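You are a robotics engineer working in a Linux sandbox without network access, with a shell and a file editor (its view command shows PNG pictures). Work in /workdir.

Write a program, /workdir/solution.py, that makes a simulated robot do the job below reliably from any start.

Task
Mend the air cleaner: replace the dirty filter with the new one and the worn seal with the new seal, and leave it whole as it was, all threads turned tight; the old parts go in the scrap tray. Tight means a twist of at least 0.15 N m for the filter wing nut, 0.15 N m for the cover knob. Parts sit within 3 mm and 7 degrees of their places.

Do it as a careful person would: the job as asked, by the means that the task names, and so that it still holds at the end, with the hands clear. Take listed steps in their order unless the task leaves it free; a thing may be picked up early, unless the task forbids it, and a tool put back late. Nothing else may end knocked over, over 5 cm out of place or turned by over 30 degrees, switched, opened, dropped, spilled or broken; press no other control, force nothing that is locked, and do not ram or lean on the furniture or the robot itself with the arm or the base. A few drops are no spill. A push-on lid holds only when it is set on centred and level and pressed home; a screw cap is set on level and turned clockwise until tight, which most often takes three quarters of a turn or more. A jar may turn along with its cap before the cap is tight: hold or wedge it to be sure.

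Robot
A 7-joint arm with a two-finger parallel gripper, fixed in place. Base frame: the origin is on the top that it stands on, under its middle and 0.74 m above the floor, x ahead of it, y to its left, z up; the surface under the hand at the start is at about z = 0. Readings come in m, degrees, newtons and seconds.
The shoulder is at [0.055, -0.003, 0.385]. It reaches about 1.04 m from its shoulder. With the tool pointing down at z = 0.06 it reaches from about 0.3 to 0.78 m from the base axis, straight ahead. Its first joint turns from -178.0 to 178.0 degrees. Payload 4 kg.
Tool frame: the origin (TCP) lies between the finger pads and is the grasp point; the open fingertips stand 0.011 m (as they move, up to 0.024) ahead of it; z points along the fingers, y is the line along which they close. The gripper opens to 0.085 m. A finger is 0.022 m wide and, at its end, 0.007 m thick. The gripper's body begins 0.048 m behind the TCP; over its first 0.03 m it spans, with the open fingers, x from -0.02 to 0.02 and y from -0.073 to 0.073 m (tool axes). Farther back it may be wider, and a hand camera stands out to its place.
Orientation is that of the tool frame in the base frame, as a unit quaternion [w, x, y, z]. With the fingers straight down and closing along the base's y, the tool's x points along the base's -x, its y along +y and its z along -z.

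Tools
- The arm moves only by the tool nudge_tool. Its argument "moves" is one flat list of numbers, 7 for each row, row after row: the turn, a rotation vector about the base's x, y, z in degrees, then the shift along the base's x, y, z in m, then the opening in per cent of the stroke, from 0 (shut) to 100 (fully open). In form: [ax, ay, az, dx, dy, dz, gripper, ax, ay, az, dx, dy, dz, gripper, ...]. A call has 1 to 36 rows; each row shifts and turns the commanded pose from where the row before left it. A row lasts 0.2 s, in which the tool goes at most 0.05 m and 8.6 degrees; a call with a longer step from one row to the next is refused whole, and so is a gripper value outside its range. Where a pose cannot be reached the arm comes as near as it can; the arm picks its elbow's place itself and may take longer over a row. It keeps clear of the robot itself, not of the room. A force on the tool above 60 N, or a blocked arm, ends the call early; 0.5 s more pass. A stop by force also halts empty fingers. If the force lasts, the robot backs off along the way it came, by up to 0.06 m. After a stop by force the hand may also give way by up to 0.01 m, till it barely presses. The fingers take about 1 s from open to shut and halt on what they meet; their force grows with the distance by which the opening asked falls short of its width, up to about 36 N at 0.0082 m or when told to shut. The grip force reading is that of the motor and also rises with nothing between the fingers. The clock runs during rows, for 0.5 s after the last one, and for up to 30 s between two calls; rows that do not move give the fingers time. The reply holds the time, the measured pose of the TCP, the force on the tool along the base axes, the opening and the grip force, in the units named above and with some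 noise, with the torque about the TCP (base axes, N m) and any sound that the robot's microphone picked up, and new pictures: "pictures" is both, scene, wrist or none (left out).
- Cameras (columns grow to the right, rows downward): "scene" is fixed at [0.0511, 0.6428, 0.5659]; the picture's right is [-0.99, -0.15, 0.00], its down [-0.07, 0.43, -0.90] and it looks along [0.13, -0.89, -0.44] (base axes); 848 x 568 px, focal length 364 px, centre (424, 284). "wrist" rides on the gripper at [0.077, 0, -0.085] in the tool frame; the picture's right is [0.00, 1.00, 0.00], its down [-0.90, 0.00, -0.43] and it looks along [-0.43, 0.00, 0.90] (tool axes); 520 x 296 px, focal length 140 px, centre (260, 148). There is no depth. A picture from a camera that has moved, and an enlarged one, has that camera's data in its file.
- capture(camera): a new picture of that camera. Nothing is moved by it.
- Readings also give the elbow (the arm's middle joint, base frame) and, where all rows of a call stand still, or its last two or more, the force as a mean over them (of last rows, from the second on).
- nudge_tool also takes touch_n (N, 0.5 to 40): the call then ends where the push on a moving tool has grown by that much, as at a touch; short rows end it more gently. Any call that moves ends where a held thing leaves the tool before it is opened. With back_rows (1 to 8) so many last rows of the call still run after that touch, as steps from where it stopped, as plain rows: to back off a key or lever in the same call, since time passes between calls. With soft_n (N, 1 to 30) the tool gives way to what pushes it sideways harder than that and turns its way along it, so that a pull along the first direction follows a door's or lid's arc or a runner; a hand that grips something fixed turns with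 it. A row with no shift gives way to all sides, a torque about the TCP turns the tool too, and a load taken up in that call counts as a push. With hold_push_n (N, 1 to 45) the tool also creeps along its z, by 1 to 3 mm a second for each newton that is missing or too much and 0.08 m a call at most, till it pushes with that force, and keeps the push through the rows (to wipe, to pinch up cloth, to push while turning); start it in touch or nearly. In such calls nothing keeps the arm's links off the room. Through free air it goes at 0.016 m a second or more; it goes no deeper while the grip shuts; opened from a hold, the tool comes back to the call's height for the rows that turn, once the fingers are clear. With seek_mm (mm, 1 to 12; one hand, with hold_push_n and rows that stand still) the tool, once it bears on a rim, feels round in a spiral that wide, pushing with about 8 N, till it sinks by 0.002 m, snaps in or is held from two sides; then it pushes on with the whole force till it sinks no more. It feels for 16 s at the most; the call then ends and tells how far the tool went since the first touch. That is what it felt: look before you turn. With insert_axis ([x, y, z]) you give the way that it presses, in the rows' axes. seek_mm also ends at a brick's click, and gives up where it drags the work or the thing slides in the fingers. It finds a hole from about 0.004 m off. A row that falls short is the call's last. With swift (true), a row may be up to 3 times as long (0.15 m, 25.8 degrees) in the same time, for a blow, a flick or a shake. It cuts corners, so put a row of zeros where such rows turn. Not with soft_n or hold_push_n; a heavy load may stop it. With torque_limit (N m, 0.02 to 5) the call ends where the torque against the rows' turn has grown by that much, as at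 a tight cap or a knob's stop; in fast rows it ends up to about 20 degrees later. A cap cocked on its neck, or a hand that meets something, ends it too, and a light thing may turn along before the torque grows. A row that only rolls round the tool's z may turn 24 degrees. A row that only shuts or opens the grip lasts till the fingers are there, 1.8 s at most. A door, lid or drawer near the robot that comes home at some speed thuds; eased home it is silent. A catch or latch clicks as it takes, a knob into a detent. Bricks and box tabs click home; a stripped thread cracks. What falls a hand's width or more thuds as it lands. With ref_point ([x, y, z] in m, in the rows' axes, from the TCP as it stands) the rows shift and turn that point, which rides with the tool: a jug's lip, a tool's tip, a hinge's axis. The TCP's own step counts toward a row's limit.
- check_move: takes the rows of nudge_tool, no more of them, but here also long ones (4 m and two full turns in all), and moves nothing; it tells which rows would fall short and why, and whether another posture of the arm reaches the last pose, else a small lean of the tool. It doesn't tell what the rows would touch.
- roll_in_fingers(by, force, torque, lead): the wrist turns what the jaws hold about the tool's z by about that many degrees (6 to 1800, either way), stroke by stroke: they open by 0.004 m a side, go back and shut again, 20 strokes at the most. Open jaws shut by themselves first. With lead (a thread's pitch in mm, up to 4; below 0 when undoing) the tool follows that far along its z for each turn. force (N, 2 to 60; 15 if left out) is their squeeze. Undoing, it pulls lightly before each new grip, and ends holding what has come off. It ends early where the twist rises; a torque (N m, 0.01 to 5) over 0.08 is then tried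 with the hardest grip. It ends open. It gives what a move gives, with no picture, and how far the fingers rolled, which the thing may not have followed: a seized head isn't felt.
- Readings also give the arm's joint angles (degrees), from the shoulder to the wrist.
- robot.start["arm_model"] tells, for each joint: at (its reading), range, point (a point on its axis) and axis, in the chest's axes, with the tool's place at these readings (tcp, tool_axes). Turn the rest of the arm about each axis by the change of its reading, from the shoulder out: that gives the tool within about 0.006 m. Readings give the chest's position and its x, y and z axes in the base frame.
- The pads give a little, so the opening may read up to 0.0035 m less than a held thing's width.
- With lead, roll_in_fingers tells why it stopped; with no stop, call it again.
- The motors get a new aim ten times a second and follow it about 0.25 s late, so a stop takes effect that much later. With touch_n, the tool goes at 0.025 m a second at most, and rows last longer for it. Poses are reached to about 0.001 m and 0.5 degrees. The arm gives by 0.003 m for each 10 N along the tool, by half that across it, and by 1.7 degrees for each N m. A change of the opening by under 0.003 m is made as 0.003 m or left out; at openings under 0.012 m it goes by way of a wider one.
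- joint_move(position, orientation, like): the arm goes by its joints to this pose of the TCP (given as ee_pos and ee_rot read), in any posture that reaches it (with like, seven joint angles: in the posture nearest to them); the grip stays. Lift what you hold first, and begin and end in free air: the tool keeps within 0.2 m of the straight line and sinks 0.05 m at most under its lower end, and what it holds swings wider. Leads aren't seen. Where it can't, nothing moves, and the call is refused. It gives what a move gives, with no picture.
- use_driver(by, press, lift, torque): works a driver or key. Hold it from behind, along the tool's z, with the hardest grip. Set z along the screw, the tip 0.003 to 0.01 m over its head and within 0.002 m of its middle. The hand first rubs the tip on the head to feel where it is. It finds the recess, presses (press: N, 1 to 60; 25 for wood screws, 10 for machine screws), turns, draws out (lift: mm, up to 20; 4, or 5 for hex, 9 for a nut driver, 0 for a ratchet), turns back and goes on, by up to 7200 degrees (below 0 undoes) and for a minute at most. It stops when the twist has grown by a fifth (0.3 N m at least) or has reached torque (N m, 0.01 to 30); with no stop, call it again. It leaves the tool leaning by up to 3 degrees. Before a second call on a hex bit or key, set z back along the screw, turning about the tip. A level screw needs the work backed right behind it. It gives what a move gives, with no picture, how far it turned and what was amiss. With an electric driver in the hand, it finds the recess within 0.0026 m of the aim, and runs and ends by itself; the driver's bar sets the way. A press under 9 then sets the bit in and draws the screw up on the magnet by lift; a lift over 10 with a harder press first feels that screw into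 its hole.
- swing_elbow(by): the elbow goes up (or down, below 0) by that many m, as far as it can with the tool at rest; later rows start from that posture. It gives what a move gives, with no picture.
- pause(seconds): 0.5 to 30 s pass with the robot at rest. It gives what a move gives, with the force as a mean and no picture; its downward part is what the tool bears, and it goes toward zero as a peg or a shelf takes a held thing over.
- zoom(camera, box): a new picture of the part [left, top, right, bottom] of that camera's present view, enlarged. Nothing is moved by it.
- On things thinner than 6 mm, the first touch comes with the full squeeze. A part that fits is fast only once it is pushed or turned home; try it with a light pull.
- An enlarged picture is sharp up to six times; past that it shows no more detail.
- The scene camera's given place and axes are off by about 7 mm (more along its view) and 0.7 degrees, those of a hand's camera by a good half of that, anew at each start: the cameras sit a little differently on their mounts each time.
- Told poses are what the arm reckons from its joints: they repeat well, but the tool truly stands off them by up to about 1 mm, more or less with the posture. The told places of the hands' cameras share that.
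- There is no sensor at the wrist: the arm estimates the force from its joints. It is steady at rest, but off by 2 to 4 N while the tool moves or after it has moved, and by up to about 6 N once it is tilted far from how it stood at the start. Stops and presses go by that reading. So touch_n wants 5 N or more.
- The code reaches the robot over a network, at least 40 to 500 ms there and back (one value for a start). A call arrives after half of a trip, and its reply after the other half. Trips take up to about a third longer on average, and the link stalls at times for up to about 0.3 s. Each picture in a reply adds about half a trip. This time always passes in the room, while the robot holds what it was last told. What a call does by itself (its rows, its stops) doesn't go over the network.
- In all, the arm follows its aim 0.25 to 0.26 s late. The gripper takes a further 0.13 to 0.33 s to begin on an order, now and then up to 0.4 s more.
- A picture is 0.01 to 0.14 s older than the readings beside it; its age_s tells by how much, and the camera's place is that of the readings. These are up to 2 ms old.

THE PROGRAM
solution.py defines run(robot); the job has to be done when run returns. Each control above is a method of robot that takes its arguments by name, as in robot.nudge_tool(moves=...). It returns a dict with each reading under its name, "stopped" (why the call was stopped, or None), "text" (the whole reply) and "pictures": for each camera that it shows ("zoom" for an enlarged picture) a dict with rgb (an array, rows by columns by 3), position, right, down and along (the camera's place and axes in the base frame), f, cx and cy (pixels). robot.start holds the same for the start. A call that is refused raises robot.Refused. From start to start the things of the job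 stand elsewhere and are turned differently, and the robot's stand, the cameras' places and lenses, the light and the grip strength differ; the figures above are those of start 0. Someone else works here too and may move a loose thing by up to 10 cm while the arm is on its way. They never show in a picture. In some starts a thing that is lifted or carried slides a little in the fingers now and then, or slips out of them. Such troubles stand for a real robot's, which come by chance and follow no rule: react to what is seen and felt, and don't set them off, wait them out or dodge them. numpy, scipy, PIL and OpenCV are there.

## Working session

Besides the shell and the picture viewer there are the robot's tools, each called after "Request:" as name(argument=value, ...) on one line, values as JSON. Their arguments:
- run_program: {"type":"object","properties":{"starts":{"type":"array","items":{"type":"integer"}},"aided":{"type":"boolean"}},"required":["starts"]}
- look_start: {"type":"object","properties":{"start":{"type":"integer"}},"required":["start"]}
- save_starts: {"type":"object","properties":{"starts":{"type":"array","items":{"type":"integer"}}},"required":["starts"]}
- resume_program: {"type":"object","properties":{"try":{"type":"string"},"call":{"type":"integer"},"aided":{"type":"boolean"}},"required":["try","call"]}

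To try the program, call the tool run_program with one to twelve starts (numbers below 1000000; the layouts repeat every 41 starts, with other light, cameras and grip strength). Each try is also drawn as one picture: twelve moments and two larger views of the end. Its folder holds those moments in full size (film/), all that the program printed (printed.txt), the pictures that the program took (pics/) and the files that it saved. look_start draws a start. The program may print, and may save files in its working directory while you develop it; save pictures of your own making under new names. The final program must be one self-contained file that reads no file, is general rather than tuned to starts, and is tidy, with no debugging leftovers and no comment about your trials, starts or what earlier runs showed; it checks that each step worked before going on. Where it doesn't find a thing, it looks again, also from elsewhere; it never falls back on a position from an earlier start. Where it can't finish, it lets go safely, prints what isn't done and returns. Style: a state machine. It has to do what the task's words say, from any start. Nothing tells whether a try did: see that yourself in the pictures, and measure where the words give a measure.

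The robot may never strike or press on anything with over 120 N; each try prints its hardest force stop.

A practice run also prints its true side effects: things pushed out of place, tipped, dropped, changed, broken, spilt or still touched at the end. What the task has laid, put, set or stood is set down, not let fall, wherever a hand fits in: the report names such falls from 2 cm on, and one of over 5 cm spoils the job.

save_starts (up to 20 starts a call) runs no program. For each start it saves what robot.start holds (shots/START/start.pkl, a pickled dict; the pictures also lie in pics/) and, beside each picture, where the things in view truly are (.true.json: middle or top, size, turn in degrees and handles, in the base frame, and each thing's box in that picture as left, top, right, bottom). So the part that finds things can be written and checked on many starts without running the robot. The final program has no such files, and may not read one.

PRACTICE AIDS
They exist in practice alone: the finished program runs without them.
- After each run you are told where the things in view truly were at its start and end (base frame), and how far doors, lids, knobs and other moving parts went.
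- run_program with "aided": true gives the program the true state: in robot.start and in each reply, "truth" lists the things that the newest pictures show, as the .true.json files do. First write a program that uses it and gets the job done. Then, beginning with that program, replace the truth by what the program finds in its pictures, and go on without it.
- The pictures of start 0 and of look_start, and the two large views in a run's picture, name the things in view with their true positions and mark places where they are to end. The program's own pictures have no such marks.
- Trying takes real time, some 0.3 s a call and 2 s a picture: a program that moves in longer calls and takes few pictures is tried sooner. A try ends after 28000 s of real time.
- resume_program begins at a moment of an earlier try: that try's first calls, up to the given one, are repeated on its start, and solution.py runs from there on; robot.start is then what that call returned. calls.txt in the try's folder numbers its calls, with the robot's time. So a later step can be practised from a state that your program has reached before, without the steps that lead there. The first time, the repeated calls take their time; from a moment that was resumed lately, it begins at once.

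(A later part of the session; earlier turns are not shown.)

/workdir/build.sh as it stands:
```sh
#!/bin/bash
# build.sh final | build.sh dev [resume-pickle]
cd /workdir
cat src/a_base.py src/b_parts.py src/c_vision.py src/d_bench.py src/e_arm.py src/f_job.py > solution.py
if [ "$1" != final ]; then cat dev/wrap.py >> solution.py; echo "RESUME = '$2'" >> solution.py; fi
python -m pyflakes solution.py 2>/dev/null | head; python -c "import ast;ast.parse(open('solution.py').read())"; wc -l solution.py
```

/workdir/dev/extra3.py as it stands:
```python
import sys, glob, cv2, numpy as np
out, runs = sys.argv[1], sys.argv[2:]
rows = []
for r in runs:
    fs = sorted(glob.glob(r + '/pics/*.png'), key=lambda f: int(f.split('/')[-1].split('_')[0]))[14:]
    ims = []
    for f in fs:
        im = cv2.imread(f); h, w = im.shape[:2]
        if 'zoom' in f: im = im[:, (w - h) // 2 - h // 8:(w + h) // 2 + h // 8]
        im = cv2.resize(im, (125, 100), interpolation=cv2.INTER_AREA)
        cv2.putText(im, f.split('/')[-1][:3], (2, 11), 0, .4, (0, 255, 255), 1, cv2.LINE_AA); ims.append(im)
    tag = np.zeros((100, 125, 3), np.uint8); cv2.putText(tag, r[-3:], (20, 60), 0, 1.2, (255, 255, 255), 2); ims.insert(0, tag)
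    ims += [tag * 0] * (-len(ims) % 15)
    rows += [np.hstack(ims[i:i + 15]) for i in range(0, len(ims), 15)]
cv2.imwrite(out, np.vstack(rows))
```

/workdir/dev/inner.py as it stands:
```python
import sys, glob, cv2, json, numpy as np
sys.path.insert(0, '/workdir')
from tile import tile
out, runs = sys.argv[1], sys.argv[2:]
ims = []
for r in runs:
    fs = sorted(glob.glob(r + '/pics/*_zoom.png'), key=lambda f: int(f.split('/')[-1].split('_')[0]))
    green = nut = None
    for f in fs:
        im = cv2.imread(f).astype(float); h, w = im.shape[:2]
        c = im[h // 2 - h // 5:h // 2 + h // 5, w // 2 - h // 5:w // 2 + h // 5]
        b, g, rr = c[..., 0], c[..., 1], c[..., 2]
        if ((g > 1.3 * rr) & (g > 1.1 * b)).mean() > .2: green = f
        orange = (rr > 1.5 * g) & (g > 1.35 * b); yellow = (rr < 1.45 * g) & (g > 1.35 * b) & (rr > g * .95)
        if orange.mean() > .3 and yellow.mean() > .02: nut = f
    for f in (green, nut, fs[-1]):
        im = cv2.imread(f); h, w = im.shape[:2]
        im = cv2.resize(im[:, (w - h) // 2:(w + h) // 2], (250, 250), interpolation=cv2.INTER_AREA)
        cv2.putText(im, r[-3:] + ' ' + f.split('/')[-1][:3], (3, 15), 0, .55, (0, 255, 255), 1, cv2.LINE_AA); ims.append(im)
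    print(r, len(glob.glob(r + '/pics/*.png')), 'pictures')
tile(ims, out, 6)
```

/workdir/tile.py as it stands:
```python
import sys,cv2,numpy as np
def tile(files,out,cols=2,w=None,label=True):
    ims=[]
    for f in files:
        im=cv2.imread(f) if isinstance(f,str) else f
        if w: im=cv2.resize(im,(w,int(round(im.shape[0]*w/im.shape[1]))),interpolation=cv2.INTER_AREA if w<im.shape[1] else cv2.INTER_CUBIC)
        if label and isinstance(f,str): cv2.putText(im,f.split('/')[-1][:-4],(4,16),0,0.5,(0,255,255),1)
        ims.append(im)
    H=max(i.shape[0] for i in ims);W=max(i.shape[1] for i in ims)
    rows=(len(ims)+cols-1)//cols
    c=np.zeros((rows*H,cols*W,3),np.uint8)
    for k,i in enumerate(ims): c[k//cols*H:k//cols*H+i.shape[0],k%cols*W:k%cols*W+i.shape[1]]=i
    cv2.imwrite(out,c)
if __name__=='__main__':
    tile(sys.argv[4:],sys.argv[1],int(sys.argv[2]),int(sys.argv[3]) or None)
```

Request:
run_program(starts=[433,396,328,390,440,247], aided=true)

```text
start 433: the program ran to its end; ended at 64 s after 40 calls; force stops 0; side effects: none; picture: runs/090_start433/film.png
truly, at the start (base frame, m): air cleaner base middle [0.186, -0.471, 0.069], turned -104.0 degrees; new seal middle [0.178, -0.676, 0.005], turned 39.0 degrees; new filter middle [0.002, -0.682, 0.024], turned 126.0 degrees; air cleaner cover middle [0.186, -0.471, 0.079], turned -104.0 degrees; cover knob middle [0.186, -0.471, 0.139], turned -104.0 degrees; scrap tray top [0.22, -0.19, 0.004], turned -90.0 degrees; scrap tray middle [0.22, -0.19, 0.015], turned -90.0 degrees; air cleaner leaflet middle [0.462, -0.585, 0.133], turned -91.0 degrees
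truly, at the end (base frame, m): air cleaner base middle [0.186, -0.471, 0.069], turned -104.0 degrees; new seal middle [0.178, -0.676, 0.005], turned 39.0 degrees; new filter middle [0.002, -0.682, 0.024], turned 126.0 degrees; air cleaner cover middle [0.186, -0.471, 0.079], turned -104.0 degrees; cover knob middle [0.186, -0.471, 0.139], turned -104.0 degrees; scrap tray top [0.22, -0.19, 0.004], turned -90.0 degrees
s e1 f e1 s0.92 f0.71 t62
The air cleaner is mended.

start 396: the program ran to its end; ended at 63 s after 40 calls; force stops 0; side effects: none; picture: runs/090_start396/film.png
truly, at the start (base frame, m): air cleaner base middle [0.529, -0.28, 0.069], turned -68.0 degrees; new seal middle [0.632, -0.565, 0.005], turned 131.0 degrees; new filter middle [0.633, -0.453, 0.024], turned 38.0 degrees; air cleaner cover middle [0.529, -0.28, 0.079], turned -68.0 degrees; cover knob middle [0.529, -0.28, 0.139], turned -68.0 degrees; scrap tray top [0.396, -0.085, 0.004], turned -45.0 degrees; scrap tray middle [0.396, -0.085, 0.015], turned -45.0 degrees; air cleaner leaflet middle [0.673, -0.089, 0.133], turned -47.0 degrees
truly, at the end (base frame, m): air cleaner base middle [0.529, -0.28, 0.069], turned -68.0 degrees; new seal middle [0.632, -0.565, 0.005], turned 131.0 degrees; new filter middle [0.633, -0.453, 0.024], turned 38.0 degrees; air cleaner cover middle [0.529, -0.28, 0.079], turned -68.0 degrees; cover knob middle [0.529, -0.28, 0.139], turned -68.0 degrees; scrap tray top [0.396, -0.085, 0.004], turned -45.0 degrees
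s e1 f e1 s0.92 f0.84 t62
The air cleaner is mended.

start 328: the program ran to its end; ended at 63 s after 40 calls; force stops 0; side effects: none; picture: runs/090_start328/film.png
truly, at the start (base frame, m): air cleaner base middle [0.548, -0.338, 0.069], turned -85.0 degrees; new seal middle [0.861, -0.509, 0.005], turned -123.0 degrees; new filter middle [0.816, -0.404, 0.024], turned -158.0 degrees; air cleaner cover middle [0.548, -0.338, 0.079], turned -85.0 degrees; cover knob middle [0.548, -0.338, 0.139], turned -85.0 degrees; scrap tray top [0.396, -0.085, 0.004], turned -45.0 degrees; air cleaner leaflet middle [0.776, -0.094, 0.133], turned -52.0 degrees; scrap tray middle [0.396, -0.085, 0.015], turned -45.0 degrees
truly, at the end (base frame, m): air cleaner base middle [0.548, -0.338, 0.069], turned -85.0 degrees; new seal middle [0.861, -0.509, 0.005], turned -123.0 degrees; new filter middle [0.816, -0.404, 0.024], turned -158.0 degrees; air cleaner cover middle [0.548, -0.338, 0.079], turned -85.0 degrees; cover knob middle [0.548, -0.338, 0.139], turned -85.0 degrees; scrap tray top [0.396, -0.085, 0.004], turned -45.0 degrees; air cleaner leaflet middle [0.776, -0.094, 0.133], turned -52.0 degrees
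s e1 f e1 s0.90 f0.78 t63
The air cleaner is mended.

start 390: the program ran to its end; ended at 69 s after 43 calls; force stops 0; side effects: none; picture: runs/090_start390/film.png
truly, at the start (base frame, m): air cleaner base middle [0.51, -0.206, 0.069], turned 14.0 degrees; new seal middle [0.852, -0.313, 0.005], turned 166.0 degrees; new filter middle [0.614, -0.322, 0.024], turned 71.0 degrees; air cleaner cover middle [0.51, -0.206, 0.079], turned 14.0 degrees; cover knob middle [0.51, -0.206, 0.139], turned 14.0 degrees; scrap tray top [0.361, -0.05, 0.004], turned -45.0 degrees; air cleaner leaflet middle [0.671, 0.01, 0.133], turned -54.0 degrees; scrap tray middle [0.361, -0.05, 0.015], turned -45.0 degrees
truly, at the end (base frame, m): air cleaner base middle [0.51, -0.206, 0.069], turned 14.0 degrees; new seal middle [0.852, -0.313, 0.005], turned 166.0 degrees; new filter middle [0.614, -0.322, 0.024], turned 71.0 degrees; air cleaner cover middle [0.51, -0.206, 0.079], turned 14.0 degrees; cover knob middle [0.51, -0.206, 0.139], turned 14.0 degrees; scrap tray top [0.361, -0.05, 0.004], turned -45.0 degrees
s e2 f e1 s0.91 f0.96 t68
The air cleaner is mended.

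start 440: the program ran to its end; ended at 84 s after 49 calls; force stops 0; side effects: none; picture: runs/090_start440/film.png
truly, at the start (base frame, m): air cleaner base middle [0.324, 0.188, 0.069], turned -105.0 degrees; new seal middle [0.314, -0.068, 0.005], turned -76.0 degrees; new filter middle [0.241, -0.252, 0.024], turned 50.0 degrees; air cleaner cover middle [0.324, 0.188, 0.079], turned -105.0 degrees; cover knob middle [0.324, 0.188, 0.139], turned -105.0 degrees; scrap tray top [0.587, 0.276, 0.004], turned -135.0 degrees; air cleaner leaflet middle [0.691, -0.024, 0.133], turned -154.0 degrees; scrap tray middle [0.587, 0.276, 0.015], turned -135.0 degrees
truly, at the end (base frame, m): air cleaner base middle [0.324, 0.188, 0.069], turned -105.0 degrees; new seal middle [0.314, -0.068, 0.005], turned -76.0 degrees; new filter middle [0.241, -0.252, 0.024], turned 50.0 degrees; air cleaner cover middle [0.324, 0.188, 0.079], turned -105.0 degrees; cover knob middle [0.324, 0.188, 0.139], turned -105.0 degrees; scrap tray top [0.587, 0.276, 0.004], turned -135.0 degrees
s e1 f e0 s0.84 f0.84 t83
The air cleaner is mended.

start 247: the program ran to its end; ended at 55 s after 41 calls; force stops 0; side effects: none; picture: runs/090_start247/film.png
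truly, at the start (base frame, m): air cleaner base middle [0.221, -0.435, 0.069], turned -58.0 degrees; new seal middle [0.339, -0.714, 0.005], turned -31.0 degrees; new filter middle [0.207, -0.607, 0.024], turned -58.0 degrees; air cleaner cover middle [0.221, -0.435, 0.079], turned -58.0 degrees; cover knob middle [0.221, -0.435, 0.139], turned -58.0 degrees; scrap tray top [0.22, -0.19, 0.004], turned -90.0 degrees
truly, at the end (base frame, m): air cleaner base middle [0.221, -0.435, 0.069], turned -58.0 degrees; new seal middle [0.339, -0.714, 0.005], turned -31.0 degrees; new filter middle [0.207, -0.607, 0.024], turned -58.0 degrees; air cleaner cover middle [0.221, -0.435, 0.079], turned -58.0 degrees; cover knob middle [0.221, -0.435, 0.139], turned -58.0 degrees; scrap tray top [0.22, -0.19, 0.004], turned -90.0 degrees
s e1 f e0 s0.88 f0.78 t55
The air cleaner is mended.
```

```bash
cd /workdir && cp dev/final_v11.py solution.py; for d in $(ls -d runs/090_*); do echo $d; grep -h "M new \|M spot new filter\|SETBACK" $d/log.txt | cut -c1-150; done
```

```text
runs/090_start247
  51.0 #37  M new seal [338.4 -714.2 0.0] d[2.3 -0.6] yaw 5 sure 0.88 TRUE [0.6 0.2 0.0] tilt 0
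  51.0 #37  M spot new filter [205.5 -604.1] 0.97 [589.7 -727.4] 0.24 [694.9 117.2] 0.13 TRUE [0.207, -0.607, 0.024]
  55.0 #41  M new filter [206.9 -607.4 0.0] d[1.4 -3.3] yaw 3 sure 0.78 TRUE [0.1 0.4 0.0] tilt 0
runs/090_start328
  59.6 #37  M new seal [861.4 -509.3 0.0] d[2.1 3.1] yaw -2 sure 0.90 TRUE [-0.4 0.3 0.0] tilt 0
  59.6 #37  M spot new filter [810.9 -401.1] 0.95 [789.1 -364.9] 0.46 [930.5 -187.3] 0.13 TRUE [0.816, -0.404, 0.024]
  62.6 #40  M new filter [816.4 -403.5 0.0] d[5.5 -2.4] yaw -0 sure 0.78 TRUE [-0.4 -0.5 0.0] tilt 0
runs/090_start390
  62.6 #39  M new seal [852.4 -314.6 0.0] d[1.7 -0.6] yaw 1 sure 0.91 TRUE [-0.4 1.6 0.0] tilt 0
  62.6 #39  M spot new filter [611.5 -321.4] 0.97 [966.7 -78.5] 0.20 [441.1 461.6] 0.20 TRUE [0.614, -0.322, 0.024]
  67.6 #43  M new filter [613.9 -323.2 0.0] d[2.4 -1.8] yaw 2 sure 0.96 TRUE [0.1 1.2 0.0] tilt 0
runs/090_start396
  58.6 #37  M new seal [632.7 -565.1 0.0] d[0.4 -1.0] yaw 1 sure 0.92 TRUE [-0.7 0.1 0.0] tilt 0
  58.6 #37  M spot new filter [629.6 -451.9] 0.97 [1061.0 -100.3] 0.14 [814.5 41.1] 0.13 TRUE [0.633, -0.453, 0.024]
  61.8 #40  M new filter [633.2 -452.5 0.0] d[3.6 -0.6] yaw 3 sure 0.84 TRUE [-0.2 -0.5 0.0] tilt 0
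runs/090_start433
  59.1 #37  M new seal [178.9 -676.9 0.0] d[0.9 -0.7] yaw -0 sure 0.92 TRUE [-0.9 0.9 0.0] tilt 0
  59.1 #37  M spot new filter [6.1 -680.3] 0.95 [687.6 113.6] 0.20 [-222.3 874.9] 0.14 TRUE [0.002, -0.682, 0.024]
  62.5 #40  M new filter [3.2 -682.1 0.0] d[-2.9 -1.9] yaw 2 sure 0.71 TRUE [-1.2 0.1 0.0] tilt 0
runs/090_start440
  77.1 #45  M new seal [313.3 -67.1 0.0] d[0.1 2.5] yaw 4 sure 0.84 TRUE [0.7 -0.9 0.0] tilt 0
  77.1 #45  M spot new filter [234.5 -256.1] 0.31 [216.4 -644.0] 0.25 [966.7 490.6] 0.17 TRUE [0.241, -0.252, 0.024]
  82.9 #49  M new filter [240.9 -251.8 0.0] d[6.4 4.3] yaw -0 sure 0.84 TRUE [0.1 -0.2 0.0] tilt 0
```

```bash
cd /workdir && ./build.sh final && cp solution.py dev/final_v12.py && rm -rf dev/src_v12 && cp -r src dev/src_v12 && md5sum solution.py dev/cand_v12.py && grep -n -i "truth\|open(\|pickle\|debug\|imwrite\|start [0-9]" solution.py
```

```text
2083 solution.py
46e8d9ca66b7571a75f74fcd7531ce07  solution.py
46e8d9ca66b7571a75f74fcd7531ce07  dev/cand_v12.py
```

Request:
run_program(starts=[443,444,445,446,447,448,449,450,451,452,453,454], aided=false)

```text
start 443: the program ran to its end; ended at 1155 s after 575 calls; force stops 0; side effects: none; picture: runs/091_start443/film.png
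truly, at the start (base frame, m): air cleaner base middle [0.532, -0.236, 0.069], turned -58.0 degrees; new seal middle [0.653, -0.405, 0.005], turned 38.0 degrees; new filter middle [0.485, -0.447, 0.024], turned -156.0 degrees; air cleaner cover middle [0.532, -0.236, 0.079], turned -58.0 degrees; cover knob middle [0.532, -0.236, 0.139], turned -58.0 degrees; scrap tray top [0.29, -0.049, 0.004], turned -45.0 degrees; air cleaner leaflet middle [0.686, 0.0, 0.133], turned -40.0 degrees; scrap tray middle [0.29, -0.049, 0.015], turned -45.0 degrees
truly, at the end (base frame, m): air cleaner base middle [0.529, -0.236, 0.069], turned -58.0 degrees; air cleaner cover middle [0.529, -0.238, 0.079], turned -59.0 degrees; cover knob middle [0.529, -0.236, 0.139], turned 59.0 degrees; dirty filter middle [0.324, -0.083, 0.028], turned -64.0 degrees; worn seal middle [0.255, -0.015, 0.009], turned -81.0 degrees; scrap tray top [0.29, -0.049, 0.004], turned -45.0 degrees; air cleaner leaflet middle [0.686, 0.0, 0.133], turned -40.0 degrees; scrap tray middle [0.29, -0.049, 0.015], turned -45.0 degrees
The air cleaner is mended.

start 444: the program ran to its end; ended at 1170 s after 630 calls; force stops 0; side effects: none; picture: runs/091_start444/film.png
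truly, at the start (base frame, m): air cleaner base middle [0.469, -0.266, 0.069], turned 15.0 degrees; new seal middle [0.7, -0.306, 0.005], turned -33.0 degrees; new filter middle [0.557, -0.452, 0.024], turned 128.0 degrees; air cleaner cover middle [0.469, -0.266, 0.079], turned 15.0 degrees; cover knob middle [0.469, -0.266, 0.139], turned 15.0 degrees; scrap tray top [0.325, -0.014, 0.004], turned -45.0 degrees; air cleaner leaflet middle [0.748, -0.095, 0.133], turned -44.0 degrees; scrap tray middle [0.325, -0.014, 0.015], turned -45.0 degrees
truly, at the end (base frame, m): air cleaner base middle [0.469, -0.266, 0.069], turned 15.0 degrees; air cleaner cover middle [0.468, -0.266, 0.079], turned 16.0 degrees; cover knob middle [0.469, -0.266, 0.139], turned 137.0 degrees; dirty filter middle [0.37, -0.034, 0.028], turned 56.0 degrees; worn seal middle [0.305, 0.007, 0.009], turned 4.0 degrees; scrap tray top [0.325, -0.014, 0.004], turned -45.0 degrees; scrap tray middle [0.325, -0.014, 0.015], turned -45.0 degrees; air cleaner leaflet middle [0.748, -0.095, 0.133], turned -44.0 degrees
The air cleaner is mended.

start 445: the program ran to its end; ended at 1123 s after 603 calls; force stops 0; side effects: none; picture: runs/091_start445/film.png
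truly, at the start (base frame, m): air cleaner base middle [0.468, -0.274, 0.069], turned -31.0 degrees; new seal middle [0.59, -0.527, 0.005], turned -178.0 degrees; new filter middle [0.605, -0.382, 0.024], turned -143.0 degrees; air cleaner cover middle [0.468, -0.274, 0.079], turned -31.0 degrees; cover knob middle [0.468, -0.274, 0.139], turned -31.0 degrees; scrap tray top [0.325, -0.085, 0.004], turned -45.0 degrees; scrap tray middle [0.325, -0.085, 0.015], turned -45.0 degrees; air cleaner leaflet middle [0.751, -0.155, 0.133], turned -39.0 degrees
truly, at the end (base frame, m): air cleaner base middle [0.468, -0.275, 0.069], turned -31.0 degrees; air cleaner cover middle [0.469, -0.276, 0.079], turned -32.0 degrees; cover knob middle [0.468, -0.275, 0.139], turned 89.0 degrees; dirty filter middle [0.37, -0.101, 0.028], turned -31.0 degrees; worn seal middle [0.306, -0.065, 0.009], turned -42.0 degrees; scrap tray top [0.325, -0.085, 0.004], turned -45.0 degrees; scrap tray middle [0.325, -0.085, 0.015], turned -45.0 degrees; air cleaner leaflet middle [0.751, -0.155, 0.133], turned -39.0 degrees
The air cleaner is mended.

start 446: the program ran to its end; ended at 1416 s after 667 calls; force stops 0; side effects: none; picture: runs/091_start446/film.png
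truly, at the start (base frame, m): air cleaner base middle [0.407, -0.005, 0.069], turned -93.0 degrees; new seal middle [0.181, 0.11, 0.005], turned 82.0 degrees; new filter middle [0.031, -0.257, 0.024], turned -75.0 degrees; air cleaner cover middle [0.407, -0.005, 0.079], turned -93.0 degrees; cover knob middle [0.407, -0.005, 0.139], turned -93.0 degrees; scrap tray top [0.516, 0.205, 0.004], turned -135.0 degrees; air cleaner leaflet middle [0.636, -0.144, 0.133], turned -143.0 degrees; scrap tray middle [0.516, 0.205, 0.015], turned -135.0 degrees
truly, at the end (base frame, m): air cleaner base middle [0.407, -0.005, 0.069], turned -93.0 degrees; air cleaner cover middle [0.407, -0.004, 0.079], turned -94.0 degrees; cover knob middle [0.407, -0.005, 0.139], turned 35.0 degrees; dirty filter middle [0.548, 0.236, 0.028], turned -82.0 degrees; worn seal middle [0.498, 0.186, 0.009], turned -24.0 degrees; scrap tray top [0.516, 0.205, 0.004], turned -135.0 degrees; air cleaner leaflet middle [0.636, -0.144, 0.133], turned -143.0 degrees; scrap tray middle [0.516, 0.205, 0.015], turned -135.0 degrees
The air cleaner is mended.

start 447: the program ran to its end; ended at 1211 s after 583 calls; force stops 0; side effects: none; picture: runs/091_start447/film.png
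truly, at the start (base frame, m): air cleaner base middle [0.402, -0.27, 0.069], turned 3.0 degrees; new seal middle [0.666, -0.476, 0.005], turned -13.0 degrees; new filter middle [0.707, -0.354, 0.024], turned -78.0 degrees; air cleaner cover middle [0.402, -0.27, 0.079], turned 3.0 degrees; cover knob middle [0.402, -0.27, 0.139], turned 3.0 degrees; scrap tray top [0.29, -0.05, 0.004], turned -45.0 degrees; scrap tray middle [0.29, -0.05, 0.015], turned -45.0 degrees
truly, at the end (base frame, m): air cleaner base middle [0.401, -0.27, 0.069], turned 3.0 degrees; air cleaner cover middle [0.401, -0.269, 0.079], turned 1.0 degrees; cover knob middle [0.401, -0.27, 0.139], turned 139.0 degrees; dirty filter middle [0.321, -0.08, 0.028], turned 9.0 degrees; worn seal middle [0.253, -0.012, 0.009], turned -7.0 degrees; scrap tray top [0.29, -0.05, 0.004], turned -45.0 degrees; scrap tray middle [0.29, -0.05, 0.015], turned -45.0 degrees
The air cleaner is mended.

start 448: the program ran to its end; ended at 1229 s after 611 calls; force stops 0; side effects: none; picture: runs/091_start448/film.png
truly, at the start (base frame, m): air cleaner base middle [0.543, -0.399, 0.069], turned -53.0 degrees; new seal middle [0.776, -0.289, 0.005], turned -73.0 degrees; new filter middle [0.612, -0.29, 0.024], turned -139.0 degrees; air cleaner cover middle [0.543, -0.399, 0.079], turned -53.0 degrees; cover knob middle [0.543, -0.399, 0.139], turned -53.0 degrees; scrap tray top [0.325, -0.085, 0.004], turned -45.0 degrees
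truly, at the end (base frame, m): air cleaner base middle [0.542, -0.399, 0.069], turned -53.0 degrees; air cleaner cover middle [0.543, -0.4, 0.079], turned -55.0 degrees; cover knob middle [0.542, -0.399, 0.139], turned 95.0 degrees; dirty filter middle [0.37, -0.101, 0.028], turned -47.0 degrees; worn seal middle [0.288, -0.084, 0.009], turned 40.0 degrees; scrap tray top [0.325, -0.085, 0.004], turned -45.0 degrees; scrap tray middle [0.325, -0.085, 0.015], turned -45.0 degrees
The air cleaner is mended.

start 449: the program ran to its end; ended at 1501 s after 698 calls; force stops 0; side effects: none; picture: runs/091_start449/film.png
truly, at the start (base frame, m): air cleaner base middle [0.513, -0.196, 0.069], turned -85.0 degrees; new seal middle [0.646, -0.291, 0.005], turned 168.0 degrees; new filter middle [0.42, -0.423, 0.024], turned -81.0 degrees; air cleaner cover middle [0.513, -0.196, 0.079], turned -85.0 degrees; cover knob middle [0.513, -0.196, 0.139], turned -85.0 degrees; scrap tray top [0.325, -0.014, 0.004], turned -45.0 degrees; scrap tray middle [0.325, -0.014, 0.015], turned -45.0 degrees; air cleaner leaflet middle [0.722, -0.012, 0.133], turned -31.0 degrees
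truly, at the end (base frame, m): air cleaner base middle [0.508, -0.196, 0.069], turned -86.0 degrees; air cleaner cover middle [0.508, -0.195, 0.079], turned -86.0 degrees; cover knob middle [0.508, -0.196, 0.139], turned 64.0 degrees; dirty filter middle [0.37, -0.03, 0.028], turned -53.0 degrees; worn seal middle [0.307, 0.005, 0.009], turned -93.0 degrees; scrap tray top [0.325, -0.014, 0.004], turned -45.0 degrees; scrap tray middle [0.325, -0.014, 0.015], turned -45.0 degrees; air cleaner leaflet middle [0.722, -0.012, 0.133], turned -31.0 degrees
The air cleaner is mended.

start 450: the program ran to its end; ended at 1287 s after 574 calls; force stops 0; side effects: none; picture: runs/091_start450/film.png
truly, at the start (base frame, m): air cleaner base middle [0.496, -0.276, 0.069], turned 19.0 degrees; new seal middle [0.619, -0.502, 0.005], turned -87.0 degrees; new filter middle [0.649, -0.386, 0.024], turned 169.0 degrees; air cleaner cover middle [0.496, -0.276, 0.079], turned 19.0 degrees; cover knob middle [0.496, -0.276, 0.139], turned 19.0 degrees; scrap tray top [0.361, -0.049, 0.004], turned -45.0 degrees
truly, at the end (base frame, m): air cleaner base middle [0.497, -0.277, 0.069], turned 19.0 degrees; air cleaner cover middle [0.497, -0.276, 0.079], turned 19.0 degrees; cover knob middle [0.497, -0.277, 0.139], turned 145.0 degrees; dirty filter middle [0.406, -0.07, 0.028], turned 39.0 degrees; worn seal middle [0.341, -0.029, 0.009], turned 0.0 degrees; scrap tray top [0.361, -0.049, 0.004], turned -45.0 degrees; scrap tray middle [0.361, -0.049, 0.015], turned -45.0 degrees
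The air cleaner is mended.

start 451: the program ran to its end; ended at 1407 s after 655 calls; force stops 0; side effects: none; picture: runs/091_start451/film.png
truly, at the start (base frame, m): air cleaner base middle [0.548, -0.338, 0.069], turned -85.0 degrees; new seal middle [0.861, -0.509, 0.005], turned -123.0 degrees; new filter middle [0.816, -0.404, 0.024], turned -158.0 degrees; air cleaner cover middle [0.548, -0.338, 0.079], turned -85.0 degrees; cover knob middle [0.548, -0.338, 0.139], turned -85.0 degrees; scrap tray top [0.396, -0.085, 0.004], turned -45.0 degrees; oil bottle middle [0.414, 0.463, 0.109], turned -57.0 degrees; scrap tray middle [0.396, -0.085, 0.015], turned -45.0 degrees
truly, at the end (base frame, m): air cleaner base middle [0.548, -0.338, 0.069], turned -85.0 degrees; air cleaner cover middle [0.549, -0.338, 0.079], turned -81.0 degrees; cover knob middle [0.548, -0.338, 0.139], turned 40.0 degrees; dirty filter middle [0.428, -0.116, 0.028], turned -82.0 degrees; worn seal middle [0.378, -0.065, 0.009], turned -137.0 degrees; scrap tray top [0.396, -0.085, 0.004], turned -45.0 degrees; scrap tray middle [0.396, -0.085, 0.015], turned -45.0 degrees; air cleaner leaflet middle [0.776, -0.094, 0.133], turned -52.0 degrees
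The air cleaner is mended.

start 452: the program ran to its end; ended at 1232 s after 568 calls; force stops 0; side effects: none; picture: runs/091_start452/film.png
truly, at the start (base frame, m): air cleaner base middle [0.221, -0.435, 0.069], turned -58.0 degrees; new seal middle [0.339, -0.714, 0.005], turned -31.0 degrees; new filter middle [0.207, -0.607, 0.024], turned -58.0 degrees; air cleaner cover middle [0.221, -0.435, 0.079], turned -58.0 degrees; cover knob middle [0.221, -0.435, 0.139], turned -58.0 degrees; scrap tray top [0.22, -0.19, 0.004], turned -90.0 degrees; air cleaner leaflet middle [0.5, -0.519, 0.133], turned -94.0 degrees; scrap tray middle [0.22, -0.19, 0.015], turned -90.0 degrees
truly, at the end (base frame, m): air cleaner base middle [0.221, -0.435, 0.069], turned -58.0 degrees; air cleaner cover middle [0.222, -0.435, 0.079], turned -58.0 degrees; cover knob middle [0.221, -0.435, 0.139], turned 66.0 degrees; dirty filter middle [0.24, -0.236, 0.028], turned -40.0 degrees; worn seal middle [0.22, -0.161, 0.009], turned -78.0 degrees; scrap tray top [0.22, -0.19, 0.004], turned -90.0 degrees; scrap tray middle [0.22, -0.19, 0.015], turned -90.0 degrees; air cleaner leaflet middle [0.5, -0.519, 0.133], turned -94.0 degrees
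The air cleaner is mended.

start 453: the program ran to its end; ended at 1183 s after 570 calls; force stops 0; side effects: none; picture: runs/091_start453/film.png
truly, at the start (base frame, m): air cleaner base middle [0.502, -0.225, 0.069], turned -67.0 degrees; new seal middle [0.677, -0.317, 0.005], turned -108.0 degrees; new filter middle [0.561, -0.43, 0.024], turned -93.0 degrees; air cleaner cover middle [0.502, -0.225, 0.079], turned -67.0 degrees; cover knob middle [0.502, -0.225, 0.139], turned -67.0 degrees; scrap tray top [0.361, -0.05, 0.004], turned -45.0 degrees; air cleaner leaflet middle [0.773, -0.054, 0.133], turned -33.0 degrees; scrap tray middle [0.361, -0.05, 0.015], turned -45.0 degrees
truly, at the end (base frame, m): air cleaner base middle [0.501, -0.225, 0.069], turned -67.0 degrees; air cleaner cover middle [0.501, -0.226, 0.079], turned -66.0 degrees; cover knob middle [0.501, -0.225, 0.139], turned 62.0 degrees; dirty filter middle [0.406, -0.066, 0.028], turned -52.0 degrees; worn seal middle [0.342, -0.029, 0.009], turned -122.0 degrees; scrap tray top [0.361, -0.05, 0.004], turned -45.0 degrees; scrap tray middle [0.361, -0.05, 0.015], turned -45.0 degrees; air cleaner leaflet middle [0.773, -0.054, 0.133], turned -33.0 degrees
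The air cleaner is mended.

start 454: the program ran to its end; ended at 1288 s after 598 calls; force stops 0; side effects: none; picture: runs/091_start454/film.png
truly, at the start (base frame, m): air cleaner base middle [0.133, 0.45, 0.069], turned 68.0 degrees; new seal middle [0.262, 0.546, 0.005], turned 151.0 degrees; new filter middle [0.367, 0.345, 0.024], turned -76.0 degrees; air cleaner cover middle [0.133, 0.45, 0.079], turned 68.0 degrees; cover knob middle [0.133, 0.45, 0.139], turned 68.0 degrees; scrap tray top [0.014, 0.255, 0.004], turned 45.0 degrees
truly, at the end (base frame, m): air cleaner base middle [0.133, 0.451, 0.069], turned 68.0 degrees; air cleaner cover middle [0.132, 0.45, 0.079], turned 68.0 degrees; cover knob middle [0.133, 0.451, 0.139], turned -149.0 degrees; dirty filter middle [0.033, 0.301, 0.028], turned 67.0 degrees; worn seal middle [-0.002, 0.236, 0.009], turned 107.0 degrees; scrap tray middle [0.014, 0.255, 0.015], turned 45.0 degrees; air cleaner leaflet middle [0.062, 0.709, 0.133], turned 35.0 degrees
The air cleaner is mended.
```

```bash
cd /workdir && md5sum solution.py dev/final_v12.py && python dev/inner.py view/a.jpg runs/091_start* && python dev/extra3.py view/b.jpg $(for d in runs/091_start*; do n=$(ls $d/pics/*.png | wc -l); [ $n -gt 64 ] && echo $d; done)
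```

```text
46e8d9ca66b7571a75f74fcd7531ce07  solution.py
46e8d9ca66b7571a75f74fcd7531ce07  dev/final_v12.py
runs/091_start443 64 pictures
runs/091_start444 64 pictures
runs/091_start445 68 pictures
runs/091_start446 65 pictures
runs/091_start447 64 pictures
runs/091_start448 64 pictures
runs/091_start449 79 pictures
runs/091_start450 64 pictures
runs/091_start451 69 pictures
runs/091_start452 64 pictures
runs/091_start453 64 pictures
runs/091_start454 68 pictures
```

View /workdir/view/a.jpg

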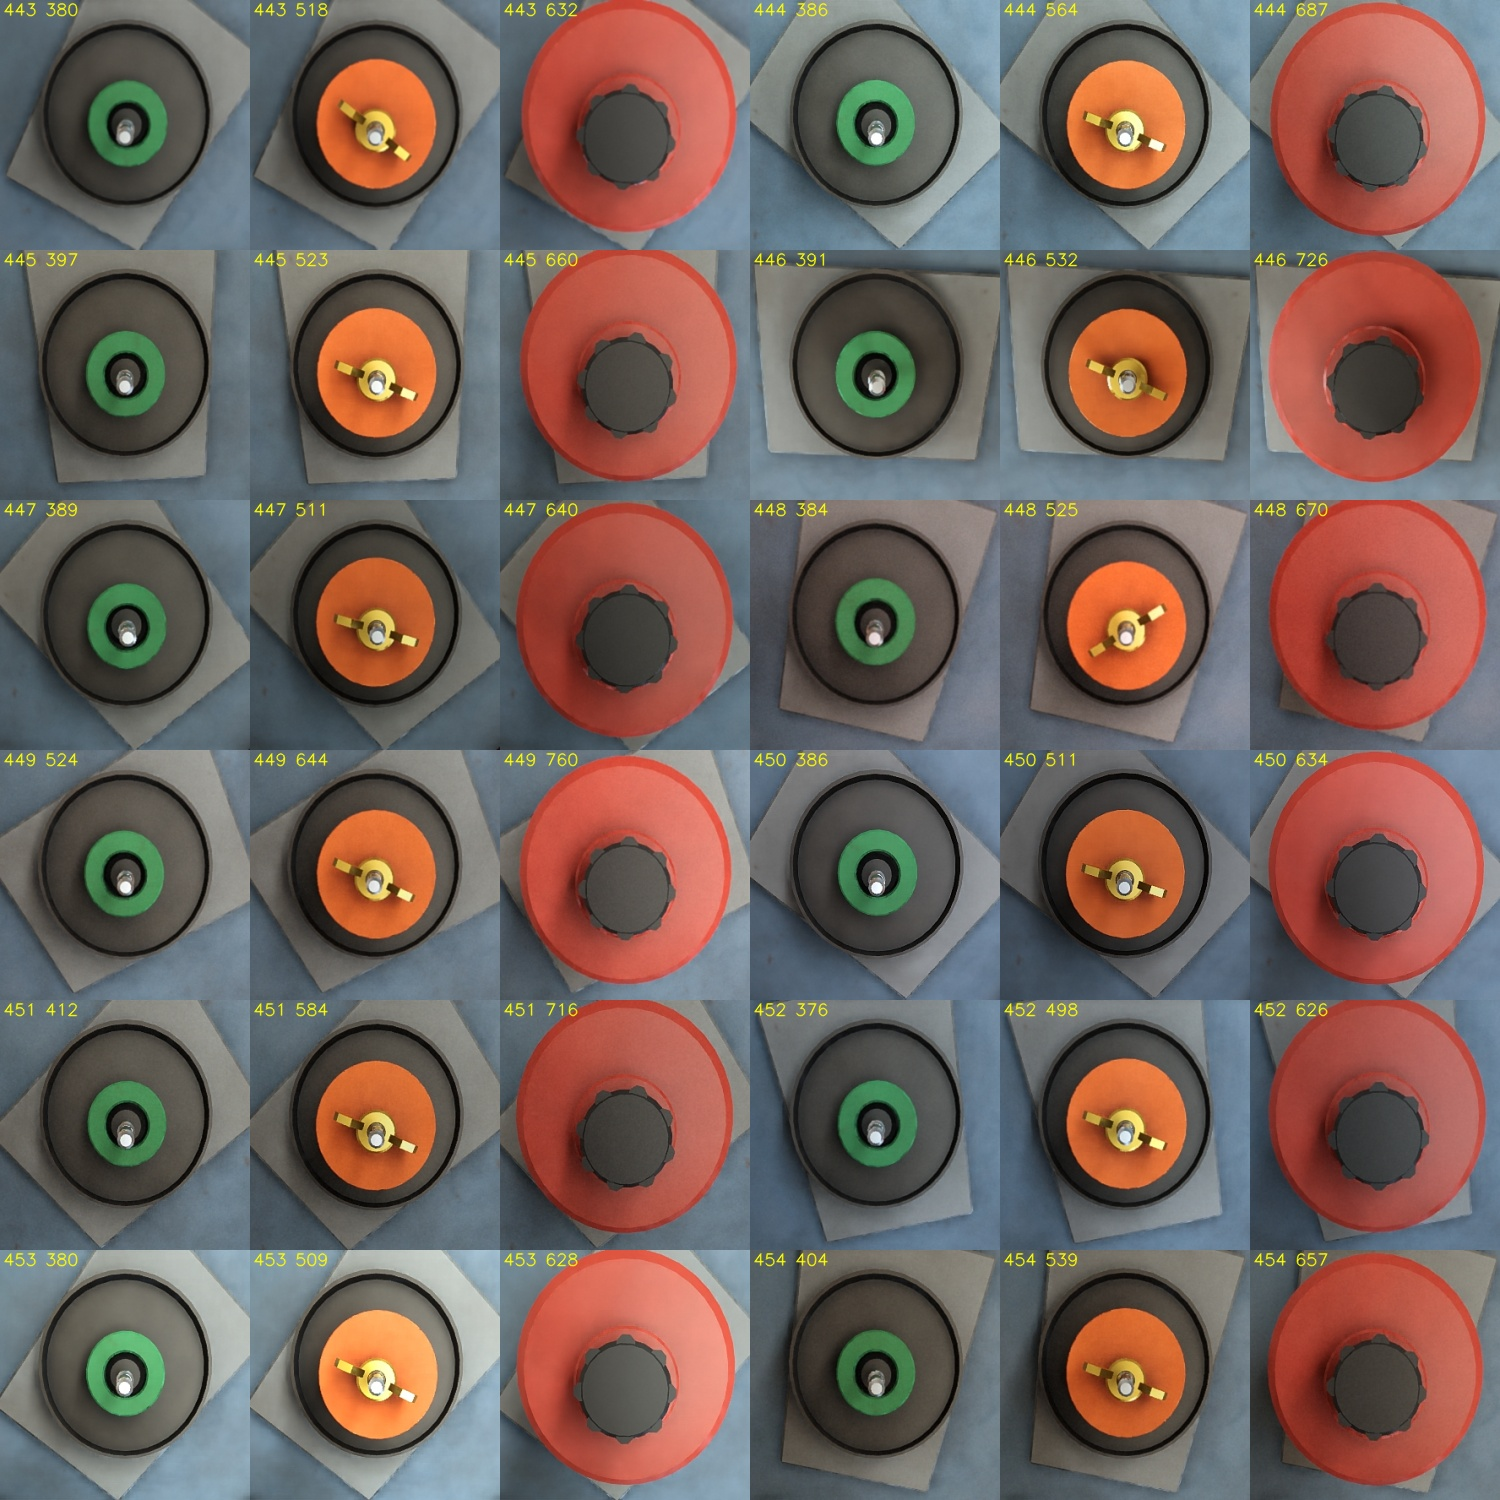

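View /workdir/view/b.jpg

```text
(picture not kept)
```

```bash
cd /workdir && awk '{printf "%s:%.1f%s ", $1, $2-p, ($4=="nudge_tool"?"":"("$4")"); p=$2}' <(tail -145 runs/091_start446/calls.txt); echo; sed -n '/    def wind/,/    def twist/p;/    def sight_fitted/,/^    def [a-z_]*(self.*:$/p' src/f_job.py | head -90
```

```text
523:1135.9(zoom) 524:2.7 525:2.3 526:1.8 527:1.9 528:0.4(zoom) 529:2.6 530:3.2 531:1.5 532:1.4 533:0.4(zoom) 534:2.3 535:1.7 536:2.0 537:1.7 538:6.5 539:1.9 540:3.4 541:1.7 542:3.5 543:1.6 544:3.5 545:1.9 546:2.8 547:1.5 548:1.2 549:1.3 550:1.3 551:1.2 552:1.3 553:1.2 554:1.3 555:1.7 556:1.1 557:2.0 558:2.8 559:2.3 560:3.4 561:2.2 562:4.1 563:1.6 564:3.5 565:1.9 566:3.2 567:1.5 568:1.2 569:1.3 570:1.3 571:1.2 572:1.3 573:1.2 574:1.3 575:1.6 576:1.1 577:1.7 578:1.8 579:1.5 580:1.3 581:1.2 582:1.3 583:1.3 584:1.2 585:1.3 586:1.4 587:1.5 588:1.7 589:1.4 590:0.5(check_move) 591:1.5 592:3.6 593:1.5 594:0.3(zoom) 595:2.4 596:2.6 597:1.5 598:1.4 599:1.5 600:2.5 601:1.8 602:3.1 603:2.1 604:3.4 605:1.7 606:4.4 607:1.7 608:3.5 609:1.8 610:4.2 611:1.4 612:1.3 613:1.2 614:1.3 615:1.2 616:1.3 617:1.3 618:1.2 619:1.7 620:1.1 621:2.1 622:1.8 623:1.6 624:3.5 625:2.1 626:5.2 627:2.4 628:3.5 629:1.6 630:2.1 631:1.5 632:1.2 633:1.3 634:1.2 635:1.3 636:1.3 637:1.2 638:1.3 639:1.6 640:1.1 641:1.7 642:2.6 643:1.7 644:3.4 645:1.9 646:4.1 647:1.4 648:3.5 649:1.8 650:6.3 651:1.7 652:3.4 653:1.9 654:2.9 655:1.5 656:1.2 657:1.3 658:1.3 659:1.2 660:1.3 661:1.4 662:1.7 663:0.4(check_move) 664:1.5 665:1.8 666:0.4(zoom) 667:3.3 
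    def sight_fitted(self):
        pose = self.on_stud(self.sight_stud())
        if pose is None:
            self.lose(self.bench.stud)
            raise Setback(f"the {self.part.name} is not to be seen on the cleaner")
        return pose

    def measure_loose(self, part, place):
    def wind(self, angle, level, pace=15, pull=0.0, **guard):
        """Roll the hand about the stud and follow the thread, from the part's underside at `level` on.

        A gripped part draws the hand towards the stud's true axis, which the next stroke then uses.
        """
        arm, bench, grip = self.arm, self.bench, self.grip or grip_on(self.part, 0)
        climb = self.part.lead * angle / 360 if self.grip else 0
        poses = [Pose(at_height(bench.stud, level + share * climb), rot_z(arm.aim.yaw + share * angle)) @ grip
                 for share in np.linspace(0, 1, math.ceil(abs(angle) / pace) + 1)]
        if pull:
            poses += [poses[-1].moved(UP * pull * share) for share in (0.4, 0.8, 1)]
        stopped = arm.follow(poses, **guard)
        if self.grip is None:
            self.idle_twists.append(arm.twist)
        elif not stopped:
            bench.stud = bench.stud + 0.4 * at_height(arm.pose.p - arm.aim.p, 0)
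        return stopped

    def comes_free(self, angle, level, pace=15):
        """Make a stroke, then pull lightly.  True if the thread does not hold the part."""
        before = self.arm.pose.p[2]
        self.wind(angle, level, pace, pull=0.003 + max(0, self.underside()[2] - level))
        return self.arm.pose.p[2] > before + self.part.lead * angle / 360 + 0.0018

    def twist(self):
```

```bash
cd /workdir && cat > dev/probe_twist2.py <<'EOF'
import numpy as np
def run(robot):
    s = robot.start
    print("at resume:", s["torque"], s["force"], s["ee_pos"], s["joint angles"], "width", s["width"], "grip", s["finger_force"])
    def yaws():
        T = {t["name"]: t for t in robot.capture(camera="wrist")["truth"]}
        return [(T[n]["yaw"], T[n]["centre"][2]) for n in ("air cleaner base", "cover knob") if n in T]
    print(yaws())
    g = max(0, (s["width"] - 0.01) / 0.085 * 100)
    rs = [robot.nudge_tool(moves=[0, 0, -3, 0, 0, 0, g]) for k in range(N)]
    print("shut", [r["torque"][2] for r in rs], yaws()); print("  F", [r["force"] for r in rs[::4]])
    robot.nudge_tool(moves=[0, 0, 0, 0, 0, 0, 60])
    print("open cw ", [robot.nudge_tool(moves=[0, 0, -3, 0, 0, 0, 60])["torque"][2] for d in range(12)])
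    print("open ccw", [robot.nudge_tool(moves=[0, 0, 3, 0, 0, 0, 60])["torque"][2] for d in range(12)])
EOF
(cat dev/probe_twist2.py; echo "N = 7") > solution.py
```

```text
(no output)
```

Request:
resume_program(try="runs/091_start446", call=660, aided=true)

```text
start 446: the program ran to its end; ended at 1441 s after 34 calls; force stops 0; side effects: none; picture: runs/092_start446/film.png
truly, at the start (base frame, m): air cleaner base middle [0.407, -0.005, 0.069], turned -93.0 degrees; new seal middle [0.181, 0.11, 0.005], turned 82.0 degrees; new filter middle [0.031, -0.257, 0.024], turned -75.0 degrees; air cleaner cover middle [0.407, -0.005, 0.079], turned -93.0 degrees; cover knob middle [0.407, -0.005, 0.139], turned -93.0 degrees; scrap tray top [0.516, 0.205, 0.004], turned -135.0 degrees; air cleaner leaflet middle [0.636, -0.144, 0.133], turned -143.0 degrees; scrap tray middle [0.516, 0.205, 0.015], turned -135.0 degrees
truly, at the end (base frame, m): air cleaner base middle [0.407, -0.005, 0.069], turned -93.0 degrees; air cleaner cover middle [0.407, -0.004, 0.079], turned -94.0 degrees; cover knob middle [0.407, -0.005, 0.139], turned 32.0 degrees; dirty filter middle [0.548, 0.236, 0.028], turned -82.0 degrees; worn seal middle [0.498, 0.186, 0.009], turned -24.0 degrees; scrap tray top [0.516, 0.205, 0.004], turned -135.0 degrees; air cleaner leaflet middle [0.636, -0.144, 0.133], turned -143.0 degrees; scrap tray middle [0.516, 0.205, 0.015], turned -135.0 degrees
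at resume: [-0.08, 0.01, 0.78] [-0.9, 0.6, 1.3] [0.4069, -0.0047, 0.1594] [3.2, 29.5, 5.6, 124.3, -6.1, 26.4, 22.0] width 0.0293 grip 42.7
[(-93.0, 0.069), (35.0, 0.139)]
shut [0.71, 0.64, 0.54, 0.59, 0.63, 0.51, 0.35] [(-93.0, 0.069), (32.0, 0.139)]
  F [[-0.2, 0.8, 0.0], [0.7, 1.7, 1.0]]
open cw  [0.07, 0.06, 0.19, 0.27, 0.16, 0.2, 0.32, 0.21, 0.22, 0.18, 0.17, 0.15]
open ccw [0.25, 0.17, 0.19, 0.14, 0.15, 0.18, 0.18, 0.13, 0.22, 0.1, 0.01, 0.13]
```

```bash
cd /workdir && (cat dev/probe_twist2.py; echo "N = 20") > solution.py
```

```text
(no output)
```

Request:
resume_program(try="runs/091_start446", call=578, aided=true)

```text
start 446: the program ran to its end; ended at 1295 s after 47 calls; force stops 0; side effects: none; picture: runs/093_start446/film.png
truly, at the start (base frame, m): air cleaner base middle [0.407, -0.005, 0.069], turned -93.0 degrees; new seal middle [0.181, 0.11, 0.005], turned 82.0 degrees; new filter middle [0.031, -0.257, 0.024], turned -75.0 degrees; air cleaner cover middle [0.407, -0.005, 0.079], turned -93.0 degrees; cover knob middle [0.407, -0.005, 0.139], turned -93.0 degrees; scrap tray top [0.516, 0.205, 0.004], turned -135.0 degrees; air cleaner leaflet middle [0.636, -0.144, 0.133], turned -143.0 degrees; scrap tray middle [0.516, 0.205, 0.015], turned -135.0 degrees
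truly, at the end (base frame, m): air cleaner base middle [0.407, -0.005, 0.069], turned -93.0 degrees; air cleaner cover middle [0.407, -0.004, 0.079], turned -94.0 degrees; cover knob middle [0.407, -0.005, 0.143], turned -145.0 degrees; dirty filter middle [0.548, 0.236, 0.028], turned -82.0 degrees; worn seal middle [0.498, 0.186, 0.009], turned -24.0 degrees; scrap tray top [0.516, 0.205, 0.004], turned -135.0 degrees; air cleaner leaflet middle [0.636, -0.144, 0.133], turned -143.0 degrees; scrap tray middle [0.516, 0.205, 0.015], turned -135.0 degrees
at resume: [-0.35, 0.18, 0.4] [0.6, 1.9, 1.3] [0.4068, -0.0047, 0.1595] [16.0, 30.6, 22.7, 124.7, -23.8, 28.9, -41.6] width 0.0293 grip 42.8
[(-93.0, 0.069), (-86.0, 0.143)]
shut [0.54, 0.49, 0.43, 0.35, 0.21, 0.2, 0.24, 0.27, 0.3, 0.43, 0.4, 0.42, 0.43, 0.45, 0.4, 0.29, 0.15, 0.17, 0.21, 0.22] [(-93.0, 0.069), (-145.0, 0.143)]
  F [[0.2, 1.6, 1.3], [-1.2, 2.7, 1.0], [-0.1, -0.6, 0.6], [0.4, 1.8, 0.9], [0.6, 2.5, 1.4]]
open cw  [0.15, 0.14, 0.15, 0.09, -0.04, 0.06, 0.11, 0.12, 0.05, 0.17, 0.2, 0.3]
open ccw [0.26, 0.17, 0.24, 0.22, 0.15, 0.23, 0.13, 0.2, 0.16, 0.08, 0.21, 0.18]
```

```bash
cd /workdir && cp dev/final_v12.py solution.py && md5sum solution.py
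```

```text
46e8d9ca66b7571a75f74fcd7531ce07  solution.py
```

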